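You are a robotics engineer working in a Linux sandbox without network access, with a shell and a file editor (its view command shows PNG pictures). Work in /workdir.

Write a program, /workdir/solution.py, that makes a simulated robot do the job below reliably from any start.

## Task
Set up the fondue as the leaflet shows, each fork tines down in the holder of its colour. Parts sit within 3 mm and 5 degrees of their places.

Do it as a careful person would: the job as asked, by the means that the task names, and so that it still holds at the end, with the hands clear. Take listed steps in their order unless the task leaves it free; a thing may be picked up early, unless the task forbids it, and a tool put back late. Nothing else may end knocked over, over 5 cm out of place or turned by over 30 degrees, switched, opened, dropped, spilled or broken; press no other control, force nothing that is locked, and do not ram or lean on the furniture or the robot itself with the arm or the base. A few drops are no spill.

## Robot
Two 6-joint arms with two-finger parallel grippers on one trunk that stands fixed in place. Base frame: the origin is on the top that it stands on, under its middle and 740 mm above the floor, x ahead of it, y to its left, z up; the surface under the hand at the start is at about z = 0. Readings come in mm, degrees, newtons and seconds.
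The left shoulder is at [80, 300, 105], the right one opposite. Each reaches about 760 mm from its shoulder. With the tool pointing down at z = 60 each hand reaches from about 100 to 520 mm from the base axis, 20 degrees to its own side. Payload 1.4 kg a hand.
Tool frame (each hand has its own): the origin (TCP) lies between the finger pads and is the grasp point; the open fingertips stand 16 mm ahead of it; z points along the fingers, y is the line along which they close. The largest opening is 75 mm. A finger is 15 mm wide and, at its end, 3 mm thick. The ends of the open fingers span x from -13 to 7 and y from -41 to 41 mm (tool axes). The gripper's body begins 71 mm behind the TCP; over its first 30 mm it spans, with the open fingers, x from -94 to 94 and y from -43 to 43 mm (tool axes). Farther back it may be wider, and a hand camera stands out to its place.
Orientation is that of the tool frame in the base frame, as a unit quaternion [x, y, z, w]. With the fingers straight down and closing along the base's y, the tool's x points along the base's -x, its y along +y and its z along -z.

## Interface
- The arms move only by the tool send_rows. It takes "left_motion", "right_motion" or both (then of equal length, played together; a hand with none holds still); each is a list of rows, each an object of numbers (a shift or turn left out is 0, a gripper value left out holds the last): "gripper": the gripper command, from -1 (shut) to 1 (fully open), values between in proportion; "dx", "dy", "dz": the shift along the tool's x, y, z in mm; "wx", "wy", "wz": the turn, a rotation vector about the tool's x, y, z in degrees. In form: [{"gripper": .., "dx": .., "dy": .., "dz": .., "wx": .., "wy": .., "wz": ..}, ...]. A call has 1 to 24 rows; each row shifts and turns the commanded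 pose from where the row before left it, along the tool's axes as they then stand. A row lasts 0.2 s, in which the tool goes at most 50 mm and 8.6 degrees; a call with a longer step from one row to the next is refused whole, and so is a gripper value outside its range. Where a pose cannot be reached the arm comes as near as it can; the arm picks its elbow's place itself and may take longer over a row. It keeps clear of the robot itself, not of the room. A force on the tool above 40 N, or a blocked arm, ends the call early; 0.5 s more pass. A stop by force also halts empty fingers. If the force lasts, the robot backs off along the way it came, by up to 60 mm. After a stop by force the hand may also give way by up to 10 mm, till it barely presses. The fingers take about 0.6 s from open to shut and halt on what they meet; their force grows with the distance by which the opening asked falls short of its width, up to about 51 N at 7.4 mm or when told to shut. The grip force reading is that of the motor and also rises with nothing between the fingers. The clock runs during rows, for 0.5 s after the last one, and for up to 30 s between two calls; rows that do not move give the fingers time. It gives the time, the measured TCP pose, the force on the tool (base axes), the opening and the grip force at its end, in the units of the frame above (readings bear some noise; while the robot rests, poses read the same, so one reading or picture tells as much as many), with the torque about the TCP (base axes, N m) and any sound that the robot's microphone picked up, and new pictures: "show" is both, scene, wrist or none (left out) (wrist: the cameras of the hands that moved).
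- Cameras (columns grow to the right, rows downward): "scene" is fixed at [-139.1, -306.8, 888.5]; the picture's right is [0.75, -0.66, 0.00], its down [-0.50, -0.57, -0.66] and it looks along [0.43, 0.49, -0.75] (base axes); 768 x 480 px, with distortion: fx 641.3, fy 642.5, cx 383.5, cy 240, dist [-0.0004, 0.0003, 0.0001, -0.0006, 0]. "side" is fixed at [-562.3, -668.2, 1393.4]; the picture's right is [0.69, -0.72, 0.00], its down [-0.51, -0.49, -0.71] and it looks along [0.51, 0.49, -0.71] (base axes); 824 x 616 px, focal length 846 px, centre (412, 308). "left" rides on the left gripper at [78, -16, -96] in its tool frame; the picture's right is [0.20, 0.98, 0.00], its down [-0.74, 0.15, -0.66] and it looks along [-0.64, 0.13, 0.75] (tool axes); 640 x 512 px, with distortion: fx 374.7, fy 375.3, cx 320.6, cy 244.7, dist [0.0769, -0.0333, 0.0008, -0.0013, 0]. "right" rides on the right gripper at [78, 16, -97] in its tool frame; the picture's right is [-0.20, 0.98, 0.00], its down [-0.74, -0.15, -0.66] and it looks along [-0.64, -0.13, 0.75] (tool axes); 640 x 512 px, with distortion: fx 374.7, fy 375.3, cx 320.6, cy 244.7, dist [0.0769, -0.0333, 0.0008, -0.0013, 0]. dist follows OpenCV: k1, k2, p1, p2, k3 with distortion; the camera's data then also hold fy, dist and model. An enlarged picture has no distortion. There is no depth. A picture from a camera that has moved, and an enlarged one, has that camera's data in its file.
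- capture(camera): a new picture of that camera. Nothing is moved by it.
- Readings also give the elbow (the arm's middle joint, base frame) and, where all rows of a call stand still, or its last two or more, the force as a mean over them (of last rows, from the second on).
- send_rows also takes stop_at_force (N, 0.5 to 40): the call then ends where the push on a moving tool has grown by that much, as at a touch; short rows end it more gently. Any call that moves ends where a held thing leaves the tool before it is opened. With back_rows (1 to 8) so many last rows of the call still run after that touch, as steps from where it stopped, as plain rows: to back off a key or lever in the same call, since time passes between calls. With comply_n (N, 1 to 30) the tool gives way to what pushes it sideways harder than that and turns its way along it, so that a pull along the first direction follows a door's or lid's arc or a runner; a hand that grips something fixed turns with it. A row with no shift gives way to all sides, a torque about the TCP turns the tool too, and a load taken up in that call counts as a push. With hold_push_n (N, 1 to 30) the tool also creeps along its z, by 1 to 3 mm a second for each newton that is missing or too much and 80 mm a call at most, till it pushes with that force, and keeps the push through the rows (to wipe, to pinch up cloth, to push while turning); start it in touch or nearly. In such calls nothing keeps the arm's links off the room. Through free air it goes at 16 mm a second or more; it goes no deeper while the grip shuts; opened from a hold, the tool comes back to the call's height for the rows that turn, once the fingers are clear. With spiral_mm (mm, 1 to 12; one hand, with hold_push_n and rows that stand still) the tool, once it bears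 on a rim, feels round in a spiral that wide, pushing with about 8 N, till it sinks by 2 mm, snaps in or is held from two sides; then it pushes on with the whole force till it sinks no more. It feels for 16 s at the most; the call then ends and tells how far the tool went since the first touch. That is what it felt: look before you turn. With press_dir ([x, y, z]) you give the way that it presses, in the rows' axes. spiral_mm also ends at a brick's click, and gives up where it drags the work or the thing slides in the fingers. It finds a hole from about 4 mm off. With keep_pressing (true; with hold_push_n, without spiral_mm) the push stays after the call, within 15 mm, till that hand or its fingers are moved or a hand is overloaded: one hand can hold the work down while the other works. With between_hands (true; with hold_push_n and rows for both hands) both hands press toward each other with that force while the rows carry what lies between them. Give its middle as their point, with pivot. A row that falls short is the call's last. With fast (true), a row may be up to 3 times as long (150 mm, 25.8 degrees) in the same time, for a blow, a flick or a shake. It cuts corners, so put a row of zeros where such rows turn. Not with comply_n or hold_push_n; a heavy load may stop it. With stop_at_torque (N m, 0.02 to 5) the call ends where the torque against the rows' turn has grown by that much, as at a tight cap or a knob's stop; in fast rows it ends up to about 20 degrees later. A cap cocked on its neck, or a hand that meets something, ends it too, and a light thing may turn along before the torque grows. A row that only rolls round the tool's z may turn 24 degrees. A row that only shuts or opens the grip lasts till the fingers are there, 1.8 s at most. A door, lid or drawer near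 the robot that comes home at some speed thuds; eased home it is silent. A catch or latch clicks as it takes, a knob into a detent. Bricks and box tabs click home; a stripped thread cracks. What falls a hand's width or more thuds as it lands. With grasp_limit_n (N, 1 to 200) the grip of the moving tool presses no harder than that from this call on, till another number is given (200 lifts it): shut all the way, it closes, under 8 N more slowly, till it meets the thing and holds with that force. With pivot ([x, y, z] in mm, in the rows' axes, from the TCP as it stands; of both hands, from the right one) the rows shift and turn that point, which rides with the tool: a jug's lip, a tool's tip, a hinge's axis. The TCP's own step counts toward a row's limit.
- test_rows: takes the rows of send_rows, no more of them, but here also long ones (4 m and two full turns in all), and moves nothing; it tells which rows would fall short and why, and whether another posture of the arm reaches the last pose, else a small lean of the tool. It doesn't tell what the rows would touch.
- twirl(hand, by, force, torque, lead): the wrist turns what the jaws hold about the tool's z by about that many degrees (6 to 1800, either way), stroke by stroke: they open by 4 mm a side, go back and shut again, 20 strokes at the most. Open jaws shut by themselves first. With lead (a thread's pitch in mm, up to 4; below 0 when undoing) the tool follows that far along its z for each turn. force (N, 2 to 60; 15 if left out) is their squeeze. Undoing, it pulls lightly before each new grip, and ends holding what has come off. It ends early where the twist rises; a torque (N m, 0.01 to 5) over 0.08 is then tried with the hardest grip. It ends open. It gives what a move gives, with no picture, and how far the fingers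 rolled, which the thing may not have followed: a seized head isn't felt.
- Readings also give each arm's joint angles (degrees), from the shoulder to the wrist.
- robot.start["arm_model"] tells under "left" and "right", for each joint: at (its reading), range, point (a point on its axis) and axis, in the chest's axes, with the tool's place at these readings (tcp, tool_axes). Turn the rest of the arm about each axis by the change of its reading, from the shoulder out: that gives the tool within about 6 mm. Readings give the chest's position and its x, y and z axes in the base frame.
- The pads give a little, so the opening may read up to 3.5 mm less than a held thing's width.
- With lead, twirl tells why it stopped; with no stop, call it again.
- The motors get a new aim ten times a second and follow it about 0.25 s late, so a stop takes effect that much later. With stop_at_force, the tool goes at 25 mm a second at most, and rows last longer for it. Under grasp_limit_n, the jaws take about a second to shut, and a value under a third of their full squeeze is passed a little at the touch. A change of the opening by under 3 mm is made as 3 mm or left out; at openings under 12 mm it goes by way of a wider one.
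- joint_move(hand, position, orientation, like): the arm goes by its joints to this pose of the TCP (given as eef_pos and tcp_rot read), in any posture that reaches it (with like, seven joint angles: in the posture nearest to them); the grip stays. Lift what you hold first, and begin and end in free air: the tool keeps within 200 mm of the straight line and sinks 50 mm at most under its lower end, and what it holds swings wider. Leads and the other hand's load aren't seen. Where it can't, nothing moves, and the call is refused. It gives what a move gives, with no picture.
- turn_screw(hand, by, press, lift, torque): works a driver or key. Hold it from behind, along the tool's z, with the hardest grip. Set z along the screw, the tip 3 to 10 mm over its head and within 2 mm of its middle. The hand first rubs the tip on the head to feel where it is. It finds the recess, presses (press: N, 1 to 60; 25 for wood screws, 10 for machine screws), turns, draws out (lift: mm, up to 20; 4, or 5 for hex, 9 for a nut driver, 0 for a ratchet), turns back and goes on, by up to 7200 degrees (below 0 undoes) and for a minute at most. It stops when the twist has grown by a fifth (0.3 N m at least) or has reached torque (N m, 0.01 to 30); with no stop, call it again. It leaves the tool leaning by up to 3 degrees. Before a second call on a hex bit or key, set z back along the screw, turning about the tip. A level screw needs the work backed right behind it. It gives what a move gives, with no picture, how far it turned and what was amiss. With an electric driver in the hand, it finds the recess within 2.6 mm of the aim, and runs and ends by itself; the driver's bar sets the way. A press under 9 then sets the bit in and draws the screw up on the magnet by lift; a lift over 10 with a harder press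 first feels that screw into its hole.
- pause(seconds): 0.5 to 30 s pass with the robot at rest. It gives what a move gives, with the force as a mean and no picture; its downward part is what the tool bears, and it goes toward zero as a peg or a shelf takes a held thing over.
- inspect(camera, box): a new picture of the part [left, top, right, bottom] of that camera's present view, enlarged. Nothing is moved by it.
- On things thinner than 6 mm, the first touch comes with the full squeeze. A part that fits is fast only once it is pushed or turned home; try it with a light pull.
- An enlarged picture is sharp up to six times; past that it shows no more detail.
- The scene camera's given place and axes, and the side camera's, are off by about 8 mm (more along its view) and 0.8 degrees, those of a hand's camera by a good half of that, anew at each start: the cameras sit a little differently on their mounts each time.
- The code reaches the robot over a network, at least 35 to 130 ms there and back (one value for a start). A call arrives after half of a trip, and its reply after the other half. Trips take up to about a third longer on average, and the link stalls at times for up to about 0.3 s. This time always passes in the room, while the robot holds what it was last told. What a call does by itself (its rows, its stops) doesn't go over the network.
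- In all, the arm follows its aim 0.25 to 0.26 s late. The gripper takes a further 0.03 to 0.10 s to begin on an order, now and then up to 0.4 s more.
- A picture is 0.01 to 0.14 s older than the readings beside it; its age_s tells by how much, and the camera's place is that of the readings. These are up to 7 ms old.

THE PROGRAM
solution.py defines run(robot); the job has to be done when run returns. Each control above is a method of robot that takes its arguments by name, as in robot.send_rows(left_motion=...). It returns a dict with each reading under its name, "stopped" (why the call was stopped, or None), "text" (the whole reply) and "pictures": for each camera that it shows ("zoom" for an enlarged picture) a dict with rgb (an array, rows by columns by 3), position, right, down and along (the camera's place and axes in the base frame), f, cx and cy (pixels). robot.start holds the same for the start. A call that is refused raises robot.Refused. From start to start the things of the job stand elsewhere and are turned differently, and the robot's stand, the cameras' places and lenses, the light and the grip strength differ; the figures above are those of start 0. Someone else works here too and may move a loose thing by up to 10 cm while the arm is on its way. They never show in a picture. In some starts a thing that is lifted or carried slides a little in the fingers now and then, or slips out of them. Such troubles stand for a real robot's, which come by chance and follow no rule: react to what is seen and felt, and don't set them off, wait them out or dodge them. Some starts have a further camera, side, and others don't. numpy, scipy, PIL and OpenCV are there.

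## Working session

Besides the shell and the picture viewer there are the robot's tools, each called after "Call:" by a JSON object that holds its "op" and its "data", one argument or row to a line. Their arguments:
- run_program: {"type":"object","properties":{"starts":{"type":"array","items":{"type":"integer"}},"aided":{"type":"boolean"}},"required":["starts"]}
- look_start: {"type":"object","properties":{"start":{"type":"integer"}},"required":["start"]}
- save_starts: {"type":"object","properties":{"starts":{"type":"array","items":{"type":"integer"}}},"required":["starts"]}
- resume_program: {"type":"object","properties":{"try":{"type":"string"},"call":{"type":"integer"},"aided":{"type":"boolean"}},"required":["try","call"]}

Start 0 reads:
time_s: 0.0
left_eef_pos: [399.3, 296.9, 129.9]
left_tcp_rot: [-0.004, 1.0, -0.004, 0.003]
left_force: [-0.5, 0.1, -0.5]
left_torque: [-0.01, -0.02, 0.01]
left_finger_gap: 75.0
left_gripper_force: 0.1
left_joint angles: [0.2, 24.8, 0.0, 73.1, 81.7, 89.5, 0.7]
left_elbow: [191.1, 299.0, 345.1]
right_eef_pos: [400.1, -296.9, 130.4]
right_tcp_rot: [0.004, 1.0, 0.004, 0.005]
right_force: [0.0, 0.1, -0.1]
right_torque: [-0.04, -0.01, 0.0]
right_finger_gap: 75.0
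right_gripper_force: 0.0
right_joint angles: [0.3, 24.8, 0.0, 72.9, 81.7, 89.6, 0.7]
right_elbow: [191.1, -298.8, 344.8]
chest position: [-0.0, 0.1, 104.8]
chest axes: [[1.0, 0.0, 0.0], [0.0, 1.0, 0.0], [0.0, 0.0, 1.0]]
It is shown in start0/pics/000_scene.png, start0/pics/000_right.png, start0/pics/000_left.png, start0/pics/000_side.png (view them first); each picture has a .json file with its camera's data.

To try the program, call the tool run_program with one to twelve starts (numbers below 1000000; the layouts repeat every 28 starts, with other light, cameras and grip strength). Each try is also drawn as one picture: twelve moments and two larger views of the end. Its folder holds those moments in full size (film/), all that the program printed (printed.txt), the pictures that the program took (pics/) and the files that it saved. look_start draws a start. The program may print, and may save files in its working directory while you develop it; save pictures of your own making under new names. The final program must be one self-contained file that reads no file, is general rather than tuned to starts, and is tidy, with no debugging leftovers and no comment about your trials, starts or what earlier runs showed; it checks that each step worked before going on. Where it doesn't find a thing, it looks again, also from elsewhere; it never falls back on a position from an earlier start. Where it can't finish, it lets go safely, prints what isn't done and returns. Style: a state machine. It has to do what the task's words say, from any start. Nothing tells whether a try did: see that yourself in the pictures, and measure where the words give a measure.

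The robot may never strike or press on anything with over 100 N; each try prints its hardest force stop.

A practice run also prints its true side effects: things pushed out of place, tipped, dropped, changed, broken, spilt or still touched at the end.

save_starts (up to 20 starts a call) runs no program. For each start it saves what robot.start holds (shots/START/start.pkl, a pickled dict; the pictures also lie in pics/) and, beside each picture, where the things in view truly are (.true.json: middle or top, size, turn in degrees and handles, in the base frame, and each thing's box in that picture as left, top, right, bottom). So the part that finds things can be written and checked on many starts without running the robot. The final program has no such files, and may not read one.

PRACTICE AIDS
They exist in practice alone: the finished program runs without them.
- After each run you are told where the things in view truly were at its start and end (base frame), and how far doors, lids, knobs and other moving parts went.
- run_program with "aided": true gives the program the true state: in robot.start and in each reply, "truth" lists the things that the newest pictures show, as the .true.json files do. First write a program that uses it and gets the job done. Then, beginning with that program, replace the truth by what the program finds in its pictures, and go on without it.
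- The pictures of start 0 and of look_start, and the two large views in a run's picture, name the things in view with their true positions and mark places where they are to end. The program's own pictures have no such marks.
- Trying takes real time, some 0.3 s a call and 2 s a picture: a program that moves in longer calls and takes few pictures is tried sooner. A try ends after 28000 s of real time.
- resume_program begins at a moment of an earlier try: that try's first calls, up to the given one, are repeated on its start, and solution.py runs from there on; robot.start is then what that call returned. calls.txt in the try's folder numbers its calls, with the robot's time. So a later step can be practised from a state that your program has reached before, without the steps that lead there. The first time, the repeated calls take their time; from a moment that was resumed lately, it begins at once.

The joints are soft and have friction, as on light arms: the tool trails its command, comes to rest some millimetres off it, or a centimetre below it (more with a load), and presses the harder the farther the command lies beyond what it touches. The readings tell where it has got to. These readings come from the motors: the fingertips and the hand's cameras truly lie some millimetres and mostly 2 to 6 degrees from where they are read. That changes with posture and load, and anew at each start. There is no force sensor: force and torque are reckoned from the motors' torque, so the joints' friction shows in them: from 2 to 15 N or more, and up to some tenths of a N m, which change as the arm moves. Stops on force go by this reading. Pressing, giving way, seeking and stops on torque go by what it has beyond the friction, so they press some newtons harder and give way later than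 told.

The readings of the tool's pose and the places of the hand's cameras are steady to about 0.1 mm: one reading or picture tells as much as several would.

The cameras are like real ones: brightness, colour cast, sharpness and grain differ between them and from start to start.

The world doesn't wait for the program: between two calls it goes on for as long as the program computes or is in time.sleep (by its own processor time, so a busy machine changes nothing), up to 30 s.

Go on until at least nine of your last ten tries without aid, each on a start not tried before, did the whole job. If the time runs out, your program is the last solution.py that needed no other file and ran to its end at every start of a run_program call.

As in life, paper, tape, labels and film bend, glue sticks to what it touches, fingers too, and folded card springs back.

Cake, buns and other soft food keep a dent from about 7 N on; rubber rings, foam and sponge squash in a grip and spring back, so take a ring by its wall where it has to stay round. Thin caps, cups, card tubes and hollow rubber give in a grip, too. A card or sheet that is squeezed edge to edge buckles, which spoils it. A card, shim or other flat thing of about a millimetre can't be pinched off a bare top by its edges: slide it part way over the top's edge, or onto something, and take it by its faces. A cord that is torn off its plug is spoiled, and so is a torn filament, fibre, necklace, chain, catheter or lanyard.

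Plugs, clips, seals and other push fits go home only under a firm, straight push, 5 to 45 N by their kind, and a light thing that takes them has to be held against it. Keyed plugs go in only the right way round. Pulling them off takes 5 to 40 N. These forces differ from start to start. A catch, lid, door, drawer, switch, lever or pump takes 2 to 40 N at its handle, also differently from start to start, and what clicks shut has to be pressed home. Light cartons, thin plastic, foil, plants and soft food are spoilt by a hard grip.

```bash
cd /workdir; ls -laR . | head -50; cat start0/pics/*.json | head -200; nproc; free -g; python3 -V
```

```text
.:
total 16
drwxr-xr-x  4 agent agent 4096 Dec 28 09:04 .
drwxr-xr-x 22 root  root  4096 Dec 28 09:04 ..
drwxr-xr-x  2 agent agent 4096 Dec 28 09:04 pics
drwxr-xr-x  3 agent agent 4096 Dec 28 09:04 start0

./pics:
total 8
drwxr-xr-x 2 agent agent 4096 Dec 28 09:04 .
drwxr-xr-x 4 agent agent 4096 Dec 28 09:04 ..

./start0:
total 12
drwxr-xr-x 3 agent agent 4096 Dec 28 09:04 .
drwxr-xr-x 4 agent agent 4096 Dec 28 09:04 ..
drwxr-xr-x 2 agent agent 4096 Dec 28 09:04 pics

./start0/pics:
total 2164
drwxr-xr-x 2 agent agent   4096 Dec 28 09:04 .
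drwxr-xr-x 3 agent agent   4096 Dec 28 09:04 ..
-rw-r--r-- 1 agent agent    273 Jan  1  1970 000_left.json
-rw-r--r-- 1 agent agent 347891 Jan  1  1970 000_left.png
-rw-r--r-- 1 agent agent    276 Jan  1  1970 000_right.json
-rw-r--r-- 1 agent agent 386740 Jan  1  1970 000_right.png
-rw-r--r-- 1 agent agent    275 Jan  1  1970 000_scene.json
-rw-r--r-- 1 agent agent 607466 Jan  1  1970 000_scene.png
-rw-r--r-- 1 agent agent    196 Jan  1  1970 000_side.json
-rw-r--r-- 1 agent agent 841640 Jan  1  1970 000_side.png
{"position": [319.9, 281.2, 226.5], "right": [-0.2101, 0.9776, -0.0102], "down": [0.7319, 0.1642, 0.6613], "along": [0.6481, 0.1315, -0.75], "f": 374.7, "cx": 320.6, "cy": 244.7, "fy": 375.3, "dist": [0.0769, -0.0333, 0.0008, -0.0013, 0], "model": "radial", "age_s": 0.092}{"position": [321.7, -280.5, 226.4], "right": [0.2116, 0.9773, 0.0083], "down": [0.7304, -0.1638, 0.6631], "along": [0.6494, -0.1343, -0.7485], "f": 374.7, "cx": 320.6, "cy": 244.7, "fy": 375.3, "dist": [0.0769, -0.0333, 0.0008, -0.0013, 0], "model": "radial", "age_s": 0.079}{"position": [-139.1, -306.8, 888.5], "right": [0.7501, -0.6613, 0.0], "down": [-0.4984, -0.5653, -0.6572], "along": [0.4346, 0.493, -0.7537], "f": 641.3, "cx": 383.5, "cy": 240.0, "fy": 642.5, "dist": [-0.0004, 0.0003, 0.0001, -0.0006, 0], "model": "radial", "age_s": 0.109}{"position": [-562.3, -668.2, 1393.4], "right": [0.695, -0.719, 0.0], "down": [-0.5073, -0.4903, -0.7087], "along": [0.5096, 0.4926, -0.7055], "f": 846.2, "cx": 412.0, "cy": 308.0, "age_s": 0.101}2
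               total        used        free      shared  buff/cache   available
Mem:               3           0           3           0           0           3
Swap:              0           0           0
Python 3.13.15
```

View /workdir/start0/pics/000_scene.png

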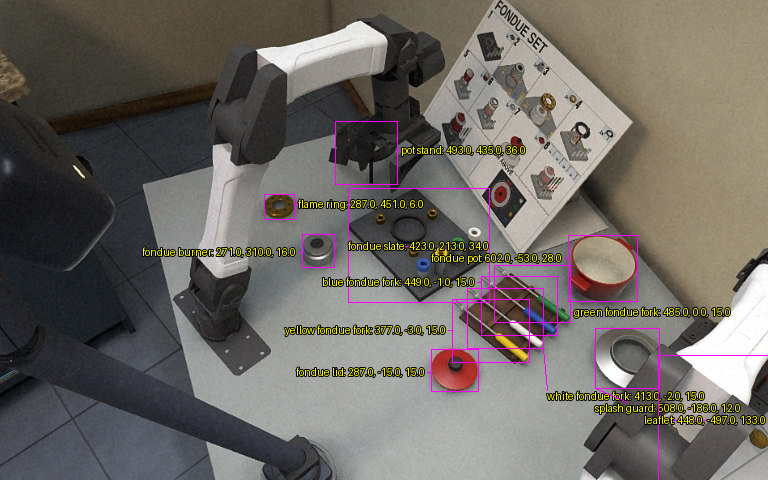

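View /workdir/start0/pics/000_right.png

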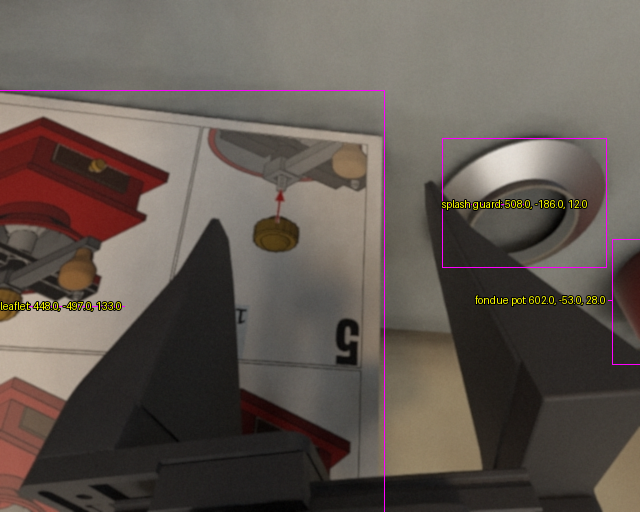

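View /workdir/start0/pics/000_left.png

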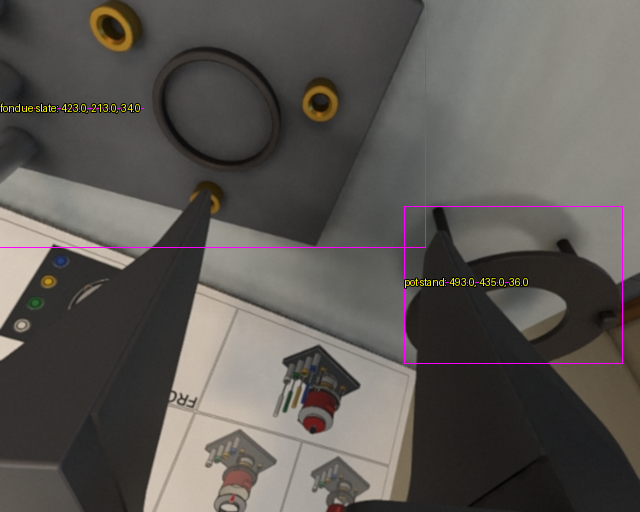

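View /workdir/start0/pics/000_side.png

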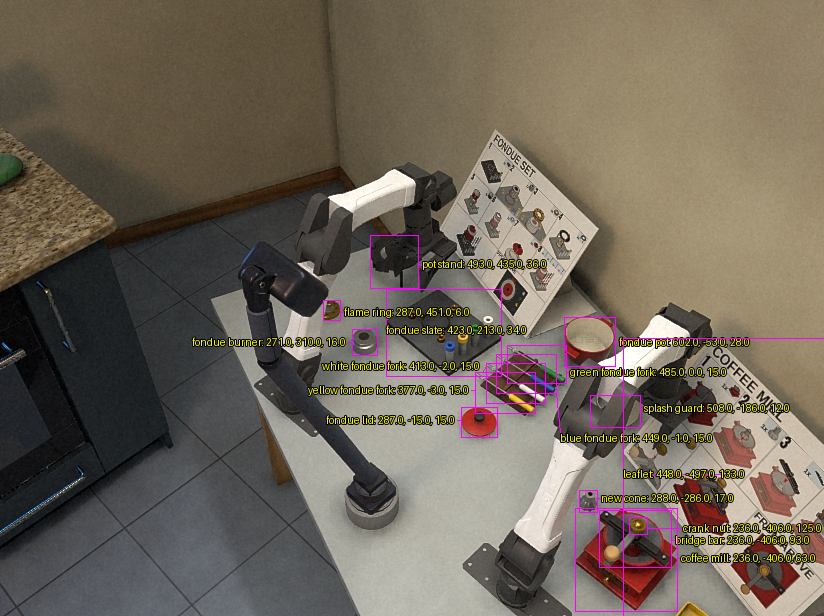

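Call:
{"op": "save_starts", "data": {
  "starts": [0,1,2,3,4,5,6,7,8,9,10,11,12,13,14,15,16,17,18,19]
}}

```text
shots/0: start.pkl, pics/000_scene.true.json, pics/000_right.true.json, pics/000_left.true.json, pics/000_side.true.json
shots/1: start.pkl, pics/000_scene.true.json, pics/000_right.true.json, pics/000_left.true.json, pics/000_side.true.json
shots/2: start.pkl, pics/000_scene.true.json, pics/000_right.true.json, pics/000_left.true.json, pics/000_side.true.json
shots/3: start.pkl, pics/000_scene.true.json, pics/000_right.true.json, pics/000_left.true.json, pics/000_side.true.json
shots/4: start.pkl, pics/000_scene.true.json, pics/000_right.true.json, pics/000_left.true.json, pics/000_side.true.json
shots/5: start.pkl, pics/000_scene.true.json, pics/000_right.true.json, pics/000_left.true.json, pics/000_side.true.json
shots/6: start.pkl, pics/000_scene.true.json, pics/000_right.true.json, pics/000_left.true.json, pics/000_side.true.json
shots/7: start.pkl, pics/000_scene.true.json, pics/000_right.true.json, pics/000_left.true.json, pics/000_side.true.json
shots/8: start.pkl, pics/000_scene.true.json, pics/000_right.true.json, pics/000_left.true.json, pics/000_side.true.json
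shots/9: start.pkl, pics/000_scene.true.json, pics/000_right.true.json, pics/000_left.true.json, pics/000_side.true.json
shots/10: start.pkl, pics/000_scene.true.json, pics/000_right.true.json, pics/000_left.true.json, pics/000_side.true.json
shots/11: start.pkl, pics/000_scene.true.json, pics/000_right.true.json, pics/000_left.true.json, pics/000_side.true.json
shots/12: start.pkl, pics/000_scene.true.json, pics/000_right.true.json, pics/000_left.true.json, pics/000_side.true.json
shots/13: start.pkl, pics/000_scene.true.json, pics/000_right.true.json, pics/000_left.true.json, pics/000_side.true.json
shots/14: start.pkl, pics/000_scene.true.json, pics/000_right.true.json, pics/000_left.true.json, pics/000_side.true.json
shots/15: start.pkl, pics/000_scene.true.json, pics/000_right.true.json, pics/000_left.true.json, pics/000_side.true.json
shots/16: start.pkl, pics/000_scene.true.json, pics/000_right.true.json, pics/000_left.true.json, pics/000_side.true.json
shots/17: start.pkl, pics/000_scene.true.json, pics/000_right.true.json, pics/000_left.true.json, pics/000_side.true.json
shots/18: start.pkl, pics/000_scene.true.json, pics/000_right.true.json, pics/000_left.true.json, pics/000_side.true.json
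shots/19: start.pkl, pics/000_scene.true.json, pics/000_right.true.json, pics/000_left.true.json, pics/000_side.true.json
```

```bash
cd /workdir; ls -R shots | head -40; pip list 2>/dev/null
```

```text
shots:
0
1
10
11
12
13
14
15
16
17
18
19
2
3
4
5
6
7
8
9

shots/0:
pics
start.pkl

shots/0/pics:
000_left.json
000_left.png
000_left.true.json
000_right.json
000_right.png
000_right.true.json
000_scene.json
000_scene.png
000_scene.true.json
000_side.json
000_side.png
000_side.true.json
```

Call:
{"op": "save_starts", "data": {
  "starts": [20,21,22,23,24,25,26,27,28,29,30,31,32,33,34,35,36,37,38,39]
}}

```text
shots/20: start.pkl, pics/000_scene.true.json, pics/000_right.true.json, pics/000_left.true.json, pics/000_side.true.json
shots/21: start.pkl, pics/000_scene.true.json, pics/000_right.true.json, pics/000_left.true.json, pics/000_side.true.json
shots/22: start.pkl, pics/000_scene.true.json, pics/000_right.true.json, pics/000_left.true.json, pics/000_side.true.json
shots/23: start.pkl, pics/000_scene.true.json, pics/000_right.true.json, pics/000_left.true.json, pics/000_side.true.json
shots/24: start.pkl, pics/000_scene.true.json, pics/000_right.true.json, pics/000_left.true.json, pics/000_side.true.json
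shots/25: start.pkl, pics/000_scene.true.json, pics/000_right.true.json, pics/000_left.true.json, pics/000_side.true.json
shots/26: start.pkl, pics/000_scene.true.json, pics/000_right.true.json, pics/000_left.true.json, pics/000_side.true.json
shots/27: start.pkl, pics/000_scene.true.json, pics/000_right.true.json, pics/000_left.true.json, pics/000_side.true.json
shots/28: start.pkl, pics/000_scene.true.json, pics/000_right.true.json, pics/000_left.true.json, pics/000_side.true.json
shots/29: start.pkl, pics/000_scene.true.json, pics/000_right.true.json, pics/000_left.true.json, pics/000_side.true.json
shots/30: start.pkl, pics/000_scene.true.json, pics/000_right.true.json, pics/000_left.true.json, pics/000_side.true.json
shots/31: start.pkl, pics/000_scene.true.json, pics/000_right.true.json, pics/000_left.true.json, pics/000_side.true.json
shots/32: start.pkl, pics/000_scene.true.json, pics/000_right.true.json, pics/000_left.true.json, pics/000_side.true.json
shots/33: start.pkl, pics/000_scene.true.json, pics/000_right.true.json, pics/000_left.true.json, pics/000_side.true.json
shots/34: start.pkl, pics/000_scene.true.json, pics/000_right.true.json, pics/000_left.true.json, pics/000_side.true.json
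shots/35: start.pkl, pics/000_scene.true.json, pics/000_right.true.json, pics/000_left.true.json, pics/000_side.true.json
shots/36: start.pkl, pics/000_scene.true.json, pics/000_right.true.json, pics/000_left.true.json, pics/000_side.true.json
shots/37: start.pkl, pics/000_scene.true.json, pics/000_right.true.json, pics/000_left.true.json, pics/000_side.true.json
shots/38: start.pkl, pics/000_scene.true.json, pics/000_right.true.json, pics/000_left.true.json, pics/000_side.true.json
shots/39: start.pkl, pics/000_scene.true.json, pics/000_right.true.json, pics/000_left.true.json, pics/000_side.true.json
```

```bash
cd /workdir; mkdir -p dev view; cat > dev/truth.py <<'E'
import json,glob,pickle
def truth(s):
    T={}
    for f in glob.glob(f'/workdir/shots/{s}/pics/*.true.json'):
        for t in json.load(open(f))['things']:
            T[t['name']]=t
    return T
def start(s): return pickle.load(open(f'/workdir/shots/{s}/start.pkl','rb'))
E
cd dev; python3 -c "
from truth import *
for s in range(40):
    T=truth(s); d=start(s)
    print('---',s,list(d['pictures']), d['pictures']['scene']['position'], d['pictures']['scene']['along'],d['pictures']['scene']['f'], d['left_eef_pos'])
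    for n in sorted(T):
        t=T[n]
        if s<6 or 'slate' in n: print('   ',n,t['centre'],t['size'],t['yaw'],t['tilt'],t['foot_top_z'],{k:v for k,v in t.items() if k not in ('name','centre','size','yaw','tilt','foot_top_z','box')})
"
```

```text
--- 0 ['scene', 'right', 'left', 'side'] [-139.1 -306.8  888.5] [ 0.4346  0.493  -0.7537] 641.3 [399.3, 296.9, 129.9]
    blue fondue fork [449.0, -1.0, 15.0] [12.0, 12.0, 157.0] 2.0 87 [2.0, 27.0] {}
    bridge bar [236.0, -406.0, 93.0] [134.0, 18.0, 18.0] -90.0 0 [84.0, 102.0] {}
    coffee mill [236.0, -406.0, 63.0] [134.0, 130.0, 125.0] -90.0 0 [0.0, 125.0] {}
    crank nut [236.0, -406.0, 125.0] [27.0, 27.0, 20.0] -90.0 0 [114.0, 135.0] {}
    flame ring [287.0, 451.0, 6.0] [56.0, 56.0, 11.0] 90.0 0 [0.0, 11.0] {}
    fondue burner [271.0, 310.0, 16.0] [56.0, 56.0, 32.0] -168.0 0 [0.0, 32.0] {}
    fondue lid [287.0, -15.0, 15.0] [72.0, 72.0, 29.0] 153.0 0 [0.0, 29.0] {}
    fondue pot [602.0, -53.0, 28.0] [106.0, 140.0, 56.0] -90.0 0 [0.0, 56.0] {}
    fondue slate [423.0, 213.0, 34.0] [210.0, 160.0, 68.0] -94.0 0 [0.0, 68.0] {}
    green fondue fork [485.0, 0.0, 15.0] [12.0, 12.0, 157.0] 2.0 87 [2.0, 27.0] {}
    leaflet [448.0, -497.0, 133.0] [420.0, 193.0, 265.0] -110.0 0 [0.0, 265.0] {}
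    new cone [288.0, -286.0, 17.0] [34.0, 34.0, 33.0] -90.0 0 [0.0, 33.0] {}
    pot stand [493.0, 435.0, 36.0] [124.0, 124.0, 71.0] -92.0 0 [0.0, 71.0] {}
    splash guard [508.0, -186.0, 12.0] [112.0, 112.0, 24.0] -91.0 0 [0.0, 24.0] {}
    white fondue fork [413.0, -2.0, 15.0] [12.0, 12.0, 157.0] 2.0 87 [2.0, 27.0] {}
    yellow fondue fork [377.0, -3.0, 15.0] [12.0, 12.0, 157.0] 2.0 87 [2.0, 27.0] {}
--- 1 ['scene', 'right', 'left', 'side'] [-210.  1470.  1230.7] [ 0.3767 -0.6505 -0.6595] 641.3 [399.6, 296.0, 114.6]
    blue fondue fork [448.0, 199.0, 15.0] [12.0, 12.0, 157.0] 0.0 87 [2.0, 27.0] {}
    bridge bar [236.0, -206.0, 93.0] [134.0, 18.0, 18.0] -90.0 0 [84.0, 102.0] {}
    coffee mill [236.0, -206.0, 63.0] [134.0, 130.0, 125.0] -90.0 0 [0.0, 125.0] {}
    crank nut [236.0, -206.0, 125.0] [27.0, 27.0, 20.0] -90.0 0 [114.0, 135.0] {}
    flame ring [381.0, 589.0, 6.0] [56.0, 56.0, 11.0] -56.0 0 [0.0, 11.0] {}
    fondue burner [289.0, 599.0, 16.0] [56.0, 56.0, 32.0] -119.0 0 [0.0, 32.0] {}
    fondue lid [257.0, 167.0, 15.0] [72.0, 72.0, 29.0] -99.0 0 [0.0, 29.0] {}
    fondue pot [602.0, 147.0, 28.0] [106.0, 140.0, 56.0] -90.0 0 [0.0, 56.0] {}
    fondue slate [359.0, 401.0, 34.0] [210.0, 160.0, 68.0] -164.0 0 [0.0, 68.0] {}
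    green fondue fork [484.0, 199.0, 15.0] [12.0, 12.0, 157.0] 0.0 87 [2.0, 27.0] {}
    leaflet [444.0, -296.0, 133.0] [420.0, 193.0, 265.0] -109.0 0 [0.0, 265.0] {}
    mill crank [196.0, -206.0, 121.0] [97.0, 25.0, 40.0] -180.0 1 [100.0, 142.0] {}
    pot stand [537.0, 627.0, 36.0] [124.0, 124.0, 71.0] -70.0 0 [0.0, 71.0] {}
    splash guard [533.0, 16.0, 12.0] [112.0, 112.0, 24.0] -90.0 0 [0.0, 24.0] {}
    white fondue fork [412.0, 199.0, 15.0] [12.0, 12.0, 157.0] 0.0 87 [2.0, 27.0] {}
    yellow fondue fork [376.0, 199.0, 15.0] [12.0, 12.0, 157.0] 0.0 87 [2.0, 27.0] {}
--- 2 ['scene', 'right', 'left', 'side'] [-284.1 -205.   709.2] [ 0.6726  0.3518 -0.6511] 641.3 [400.0, 296.5, 130.2]
    blue fondue fork [453.0, -18.0, 15.0] [12.0, 12.0, 157.0] -8.0 87 [2.0, 27.0] {}
    bridge bar [236.0, -406.0, 93.0] [134.0, 18.0, 18.0] -90.0 0 [84.0, 102.0] {}
    coffee mill [236.0, -406.0, 63.0] [134.0, 130.0, 125.0] -90.0 0 [0.0, 125.0] {}
    crank nut [236.0, -406.0, 125.0] [27.0, 27.0, 20.0] -90.0 0 [114.0, 135.0] {}
    flame ring [342.0, 409.0, 6.0] [56.0, 56.0, 11.0] 108.0 0 [0.0, 11.0] {}
    fondue burner [348.0, 506.0, 16.0] [56.0, 56.0, 32.0] -87.0 0 [0.0, 32.0] {}
    fondue lid [230.0, -63.0, 15.0] [72.0, 72.0, 29.0] -64.0 0 [0.0, 29.0] {}
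    fondue pot [601.0, -62.0, 28.0] [106.0, 140.0, 56.0] -90.0 0 [0.0, 56.0] {}
    fondue slate [316.0, 226.0, 34.0] [210.0, 160.0, 68.0] 9.0 0 [0.0, 68.0] {}
    green fondue fork [488.0, -23.0, 15.0] [12.0, 12.0, 157.0] -8.0 87 [2.0, 27.0] {}
    leaflet [446.0, -496.0, 133.0] [420.0, 193.0, 265.0] -109.0 0 [0.0, 265.0] {}
    new cone [288.0, -286.0, 17.0] [34.0, 34.0, 33.0] -90.0 0 [0.0, 33.0] {}
    pot stand [531.0, 418.0, 36.0] [124.0, 124.0, 71.0] -71.0 0 [0.0, 71.0] {}
    splash guard [516.0, -191.0, 12.0] [112.0, 112.0, 24.0] -93.0 0 [0.0, 24.0] {}
    white fondue fork [417.0, -13.0, 15.0] [12.0, 12.0, 157.0] -8.0 87 [2.0, 27.0] {}
    yellow fondue fork [381.0, -8.0, 15.0] [12.0, 12.0, 157.0] -8.0 87 [2.0, 27.0] {}
--- 3 ['scene', 'right', 'left', 'side'] [804.  571.9 834.2] [-0.4701 -0.3693 -0.8016] 499.1 [399.9, 296.3, 111.3]
    blue fondue fork [370.0, -9.0, 15.0] [12.0, 12.0, 157.0] 5.0 87 [2.0, 27.0] {}
    bridge bar [236.0, -406.0, 93.0] [134.0, 18.0, 18.0] -90.0 0 [84.0, 102.0] {}
    coffee mill [236.0, -406.0, 63.0] [134.0, 130.0, 125.0] -90.0 0 [0.0, 125.0] {}
    crank nut [236.0, -406.0, 125.0] [27.0, 27.0, 20.0] -90.0 0 [114.0, 135.0] {}
    flame ring [331.0, 412.0, 6.0] [56.0, 56.0, 11.0] -74.0 0 [0.0, 11.0] {}
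    fondue burner [289.0, 264.0, 16.0] [56.0, 56.0, 32.0] 47.0 0 [0.0, 32.0] {}
    fondue lid [349.0, -189.0, 15.0] [72.0, 72.0, 29.0] 60.0 0 [0.0, 29.0] {}
    fondue pot [589.0, -56.0, 28.0] [106.0, 140.0, 56.0] -92.0 0 [0.0, 56.0] {}
    fondue slate [447.0, 227.0, 34.0] [210.0, 160.0, 68.0] -90.0 0 [0.0, 68.0] {}
    green fondue fork [406.0, -6.0, 15.0] [12.0, 12.0, 157.0] 5.0 87 [2.0, 27.0] {}
    leaflet [445.0, -496.0, 133.0] [420.0, 193.0, 265.0] -109.0 0 [0.0, 265.0] {}
    new cone [288.0, -286.0, 17.0] [34.0, 34.0, 33.0] -90.0 0 [0.0, 33.0] {}
    pot stand [461.0, 460.0, 36.0] [124.0, 124.0, 71.0] -85.0 0 [0.0, 71.0] {}
    splash guard [538.0, -191.0, 12.0] [112.0, 112.0, 24.0] -93.0 0 [0.0, 24.0] {}
    white fondue fork [335.0, -11.0, 15.0] [12.0, 12.0, 157.0] 5.0 87 [2.0, 27.0] {}
    yellow fondue fork [299.0, -14.0, 15.0] [12.0, 12.0, 157.0] 5.0 87 [2.0, 27.0] {}
--- 4 ['scene', 'right', 'left', 'side'] [-290.  -273.  1196.6] [ 0.4596  0.3564 -0.8135] 641.3 [399.5, 296.6, 130.4]
    blue fondue fork [403.0, -15.0, 15.0] [12.0, 12.0, 157.0] -9.0 87 [2.0, 27.0] {}
    bridge bar [236.0, -406.0, 93.0] [134.0, 18.0, 18.0] -90.0 0 [84.0, 102.0] {}
    coffee mill [236.0, -406.0, 63.0] [134.0, 130.0, 125.0] -90.0 0 [0.0, 125.0] {}
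    crank nut [236.0, -406.0, 125.0] [27.0, 27.0, 20.0] -90.0 0 [114.0, 135.0] {}
    flame ring [253.0, 329.0, 6.0] [56.0, 56.0, 11.0] 90.0 0 [0.0, 11.0] {}
    fondue burner [287.0, 148.0, 16.0] [56.0, 56.0, 32.0] 111.0 0 [0.0, 32.0] {}
    fondue lid [309.0, -201.0, 15.0] [72.0, 72.0, 29.0] -23.0 0 [0.0, 29.0] {}
    fondue pot [602.0, -53.0, 28.0] [106.0, 140.0, 56.0] -90.0 0 [0.0, 56.0] {}
    fondue slate [447.0, 227.0, 34.0] [210.0, 160.0, 68.0] -90.0 0 [0.0, 68.0] {}
    green fondue fork [439.0, -21.0, 15.0] [12.0, 12.0, 157.0] -9.0 87 [2.0, 27.0] {}
    leaflet [448.0, -496.0, 133.0] [420.0, 193.0, 265.0] -110.0 0 [0.0, 265.0] {}
    new cone [288.0, -286.0, 17.0] [34.0, 34.0, 33.0] -90.0 0 [0.0, 33.0] {}
    pot stand [463.0, 448.0, 36.0] [124.0, 124.0, 71.0] -78.0 0 [0.0, 71.0] {}
    splash guard [504.0, -178.0, 12.0] [112.0, 112.0, 24.0] -88.0 0 [0.0, 24.0] {}
    white fondue fork [367.0, -10.0, 15.0] [12.0, 12.0, 157.0] -9.0 87 [2.0, 27.0] {}
    yellow fondue fork [332.0, -4.0, 15.0] [12.0, 12.0, 157.0] -9.0 87 [2.0, 27.0] {}
--- 5 ['scene', 'right', 'left', 'side'] [-493.3 -647.3  773.8] [ 0.6526  0.5576 -0.5131] 641.3 [396.7, 296.4, 131.7]
    blue fondue fork [394.0, -71.0, 15.0] [12.0, 12.0, 157.0] -9.0 87 [2.0, 27.0] {}
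    bridge bar [186.0, -456.0, 93.0] [134.0, 18.0, 18.0] -90.0 0 [84.0, 102.0] {}
    crank nut [186.0, -456.0, 125.0] [27.0, 27.0, 20.0] -90.0 0 [114.0, 135.0] {}
    flame ring [348.0, 374.0, 6.0] [56.0, 56.0, 11.0] 98.0 0 [0.0, 11.0] {}
    fondue burner [181.0, 321.0, 16.0] [56.0, 56.0, 32.0] 164.0 0 [0.0, 32.0] {}
    fondue lid [211.0, -93.0, 15.0] [72.0, 72.0, 29.0] 58.0 0 [0.0, 29.0] {}
    fondue pot [550.0, -105.0, 28.0] [106.0, 140.0, 56.0] -90.0 0 [0.0, 56.0] {}
    fondue slate [275.0, 172.0, 34.0] [210.0, 160.0, 68.0] 8.0 0 [0.0, 68.0] {}
    fork rest [376.0, -75.0, 6.0] [120.0, 135.0, 12.0] -99.0 0 [0.0, 12.0] {}
    green fondue fork [429.0, -77.0, 15.0] [12.0, 12.0, 157.0] -9.0 87 [2.0, 27.0] {}
    leaflet [612.0, 176.0, 133.0] [420.0, 193.0, 265.0] -94.0 0 [0.0, 265.0] {}
    new cone [238.0, -336.0, 17.0] [34.0, 34.0, 33.0] -90.0 0 [0.0, 33.0] {}
    pot stand [476.0, 387.0, 36.0] [124.0, 124.0, 71.0] -81.0 0 [0.0, 71.0] {}
    splash guard [486.0, -239.0, 12.0] [112.0, 112.0, 24.0] -85.0 0 [0.0, 24.0] {}
    white fondue fork [358.0, -65.0, 15.0] [12.0, 12.0, 157.0] -9.0 87 [2.0, 27.0] {}
    yellow fondue fork [323.0, -59.0, 15.0] [12.0, 12.0, 157.0] -9.0 87 [2.0, 27.0] {}
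--- 6 ['scene', 'right', 'left', 'side'] [ 174.2  873.3 1261.7] [ 0.1631 -0.4774 -0.8634] 641.3 [399.5, 297.4, 116.9]
    fondue slate [378.0, 214.0, 34.0] [210.0, 160.0, 68.0] 83.0 0 [0.0, 68.0] {}
--- 7 ['scene', 'right', 'left', 'side'] [-416.4 -163.6  733.4] [ 0.673   0.3986 -0.6231] 584.7 [399.6, 296.7, 128.6]
    fondue slate [354.0, 184.0, 34.0] [210.0, 160.0, 68.0] -177.0 0 [0.0, 68.0] {}
--- 8 ['scene', 'right', 'left', 'side'] [  38.8 -369.9  916.2] [ 0.2396  0.5038 -0.8299] 568.4 [399.6, 296.6, 134.0]
    fondue slate [286.0, 222.0, 34.0] [210.0, 160.0, 68.0] -95.0 0 [0.0, 68.0] {}
--- 9 ['scene', 'right', 'left', 'side'] [-108.3 -353.9  807.5] [ 0.4318  0.5122 -0.7424] 546.8 [399.6, 296.2, 114.4]
    fondue slate [447.0, 227.0, 34.0] [210.0, 160.0, 68.0] -90.0 0 [0.0, 68.0] {}
--- 10 ['scene', 'right', 'left', 'side'] [231.6 883.3 932. ] [ 0.2435 -0.4901 -0.837 ] 528.0 [187.0, 625.4, 117.2]
    fondue slate [497.0, 477.0, 34.0] [210.0, 160.0, 68.0] -90.0 0 [0.0, 68.0] {}
--- 11 ['scene', 'right', 'left', 'side'] [-142.7 -188.   870. ] [ 0.4367  0.3864 -0.8124] 641.3 [399.1, 296.4, 134.8]
    fondue slate [350.0, 200.0, 34.0] [210.0, 160.0, 68.0] -8.0 0 [0.0, 68.0] {}
--- 12 ['scene', 'right', 'left', 'side'] [ 283.2 1047.5 1114.4] [ 0.04   -0.6479 -0.7607] 641.3 [399.8, 296.3, 130.2]
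    fondue slate [330.0, 236.0, 34.0] [210.0, 160.0, 68.0] -107.0 0 [0.0, 68.0] {}
--- 13 ['scene', 'right', 'left', 'side'] [ -56.2 1139.1 1559. ] [ 0.2125 -0.5232 -0.8253] 641.3 [399.4, 296.6, 120.1]
    fondue slate [393.0, 214.0, 34.0] [210.0, 160.0, 68.0] -89.0 0 [0.0, 68.0] {}
--- 14 ['scene', 'right', 'left', 'side'] [-151.4 -297.4  803.9] [ 0.4741  0.4781 -0.7394] 600.9 [399.7, 296.8, 134.7]
    fondue slate [397.0, 227.0, 34.0] [210.0, 160.0, 68.0] -90.0 0 [0.0, 68.0] {}
--- 15 ['scene', 'right', 'left', 'side'] [-927.4 -503.9  964.5] [ 0.7731  0.3846 -0.5045] 641.3 [399.3, 296.2, 130.0]
    fondue slate [447.0, 227.0, 34.0] [210.0, 160.0, 68.0] -90.0 0 [0.0, 68.0] {}
--- 16 ['scene', 'right', 'left', 'side'] [-328.8 -256.6  648.7] [ 0.6911  0.4412 -0.5725] 596.6 [399.9, 296.3, 113.0]
    fondue slate [447.0, 227.0, 34.0] [210.0, 160.0, 68.0] -90.0 0 [0.0, 68.0] {}
--- 17 ['scene', 'right', 'left', 'side'] [-214.  -212.3  825.5] [ 0.6392  0.3437 -0.6879] 641.3 [221.4, 504.9, 137.7]
    fondue slate [421.0, 215.0, 34.0] [210.0, 160.0, 68.0] -100.0 0 [0.0, 68.0] {}
--- 18 ['scene', 'right', 'left', 'side'] [-166.4 -431.4  695.4] [ 0.5071  0.5971 -0.6215] 612.1 [399.4, 296.7, 130.7]
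    fondue slate [340.0, 247.0, 34.0] [210.0, 160.0, 68.0] 81.0 0 [0.0, 68.0] {}
--- 19 ['scene', 'right', 'left', 'side'] [-106.7 -189.2  859.9] [ 0.4312  0.3998 -0.8089] 630.1 [399.1, 296.8, 120.2]
    fondue slate [397.0, 227.0, 34.0] [210.0, 160.0, 68.0] -90.0 0 [0.0, 68.0] {}
--- 20 ['scene', 'right', 'left', 'side'] [ 105.5  941.9 1211.8] [ 0.1574 -0.5501 -0.8201] 641.3 [399.1, 296.5, 136.0]
    fondue slate [397.0, 227.0, 34.0] [210.0, 160.0, 68.0] -90.0 0 [0.0, 68.0] {}
--- 21 ['scene', 'right', 'left', 'side'] [-1006.7  -495.8  1060.5] [ 0.7406  0.4235 -0.5217] 641.3 [399.6, 296.6, 130.4]
    fondue slate [369.0, 206.0, 34.0] [210.0, 160.0, 68.0] 22.0 0 [0.0, 68.0] {}
--- 22 ['scene', 'right', 'left', 'side'] [-780.4 -652.3 1231.5] [ 0.5919  0.4831 -0.6451] 641.3 [399.5, 296.1, 129.7]
    fondue slate [312.0, 213.0, 34.0] [210.0, 160.0, 68.0] 21.0 0 [0.0, 68.0] {}
--- 23 ['scene', 'right', 'left', 'side'] [-913.5 -464.9 1161.2] [ 0.6755  0.4159 -0.6089] 641.3 [399.3, 296.7, 130.1]
    fondue slate [397.0, 227.0, 34.0] [210.0, 160.0, 68.0] -90.0 0 [0.0, 68.0] {}
--- 24 ['scene', 'right', 'left', 'side'] [-122.4 -247.9  920.9] [ 0.3944  0.4168 -0.819 ] 641.3 [399.6, 296.7, 116.4]
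    fondue slate [380.0, 204.0, 34.0] [210.0, 160.0, 68.0] 91.0 0 [0.0, 68.0] {}
--- 25 ['scene', 'right', 'left', 'side'] [-266.9 -285.8  701.7] [ 0.6662  0.4023 -0.6279] 641.3 [399.6, 296.7, 122.5]
    fondue slate [387.0, 184.0, 34.0] [210.0, 160.0, 68.0] 0.0 0 [0.0, 68.0] {}
--- 26 ['scene', 'right', 'left', 'side'] [-182.6 -315.4  691.7] [ 0.5619  0.5211 -0.6425] 623.0 [399.5, 296.9, 130.5]
    fondue slate [366.0, 216.0, 34.0] [210.0, 160.0, 68.0] -17.0 0 [0.0, 68.0] {}
--- 27 ['scene', 'right', 'left', 'side'] [-312.1 -374.2 1113.6] [ 0.5224  0.3536 -0.7759] 641.3 [399.6, 296.3, 130.7]
    fondue slate [447.0, 227.0, 34.0] [210.0, 160.0, 68.0] -90.0 0 [0.0, 68.0] {}
--- 28 ['scene', 'right', 'left', 'side'] [-105.9 -260.4  936.2] [ 0.4176  0.4648 -0.7807] 641.3 [399.4, 296.7, 129.9]
    fondue slate [423.0, 213.0, 34.0] [210.0, 160.0, 68.0] -94.0 0 [0.0, 68.0] {}
--- 29 ['scene', 'right', 'left', 'side'] [  63.9 1343.1  829.7] [ 0.2942 -0.7663 -0.5712] 641.3 [399.6, 296.2, 114.7]
    fondue slate [359.0, 401.0, 34.0] [210.0, 160.0, 68.0] -164.0 0 [0.0, 68.0] {}
--- 30 ['scene', 'right', 'left', 'side'] [  44.4 1065.3 1501.4] [ 0.2184 -0.5183 -0.8269] 641.3 [400.0, 296.7, 130.5]
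    fondue slate [316.0, 226.0, 34.0] [210.0, 160.0, 68.0] 9.0 0 [0.0, 68.0] {}
--- 31 ['scene', 'right', 'left', 'side'] [-250.8 -303.2  707.9] [ 0.5887  0.5123 -0.6253] 607.2 [400.1, 296.1, 111.4]
    fondue slate [447.0, 227.0, 34.0] [210.0, 160.0, 68.0] -90.0 0 [0.0, 68.0] {}
--- 32 ['scene', 'right', 'left', 'side'] [ -88.6 -322.1  849.8] [ 0.3966  0.4948 -0.7732] 571.0 [399.7, 296.6, 130.8]
    fondue slate [447.0, 227.0, 34.0] [210.0, 160.0, 68.0] -90.0 0 [0.0, 68.0] {}
--- 33 ['scene', 'right', 'left', 'side'] [-112.5 -390.9  805.1] [ 0.4433  0.5168 -0.7324] 595.4 [396.8, 296.4, 131.6]
    fondue slate [275.0, 172.0, 34.0] [210.0, 160.0, 68.0] 8.0 0 [0.0, 68.0] {}
--- 34 ['scene', 'right', 'left', 'side'] [-381.3 -323.9 1142.8] [ 0.5024  0.3982 -0.7675] 641.3 [399.4, 297.3, 116.7]
    fondue slate [378.0, 214.0, 34.0] [210.0, 160.0, 68.0] 83.0 0 [0.0, 68.0] {}
--- 35 ['scene', 'right', 'left', 'side'] [-371.2 -187.3  774.4] [ 0.623   0.4151 -0.6629] 592.8 [399.5, 296.6, 128.4]
    fondue slate [354.0, 184.0, 34.0] [210.0, 160.0, 68.0] -177.0 0 [0.0, 68.0] {}
--- 36 ['scene', 'right', 'left', 'side'] [-593.1 -356.2  944.7] [ 0.6329  0.4414 -0.6361] 641.3 [399.4, 296.7, 133.9]
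    fondue slate [286.0, 222.0, 34.0] [210.0, 160.0, 68.0] -95.0 0 [0.0, 68.0] {}
--- 37 ['scene', 'right', 'left', 'side'] [-218.3 -336.8  718.4] [ 0.5498  0.5226 -0.6516] 562.3 [399.6, 296.4, 114.6]
    fondue slate [447.0, 227.0, 34.0] [210.0, 160.0, 68.0] -90.0 0 [0.0, 68.0] {}
--- 38 ['scene', 'right', 'left', 'side'] [ 285.2 1172.4 1157.4] [ 0.1108 -0.5955 -0.7957] 641.3 [187.2, 625.2, 117.2]
    fondue slate [497.0, 477.0, 34.0] [210.0, 160.0, 68.0] -90.0 0 [0.0, 68.0] {}
--- 39 ['scene', 'right', 'left', 'side'] [-238.6 -275.1  735. ] [ 0.5566  0.4887 -0.6719] 641.3 [399.0, 296.5, 135.1]
    fondue slate [350.0, 200.0, 34.0] [210.0, 160.0, 68.0] -8.0 0 [0.0, 68.0] {}
```

```bash
cd /workdir/dev; python3 -c "
from truth import *
import numpy as np
from PIL import Image
for k in range(0,24,6):
    ims=[start(s)['pictures']['scene']['rgb'] for s in range(k,k+6)]
    Image.fromarray(np.vstack([np.hstack(ims[i:i+2]) for i in (0,2,4)])).save(f'../view/sc{k}.png')
"
```

```text
(no output)
```

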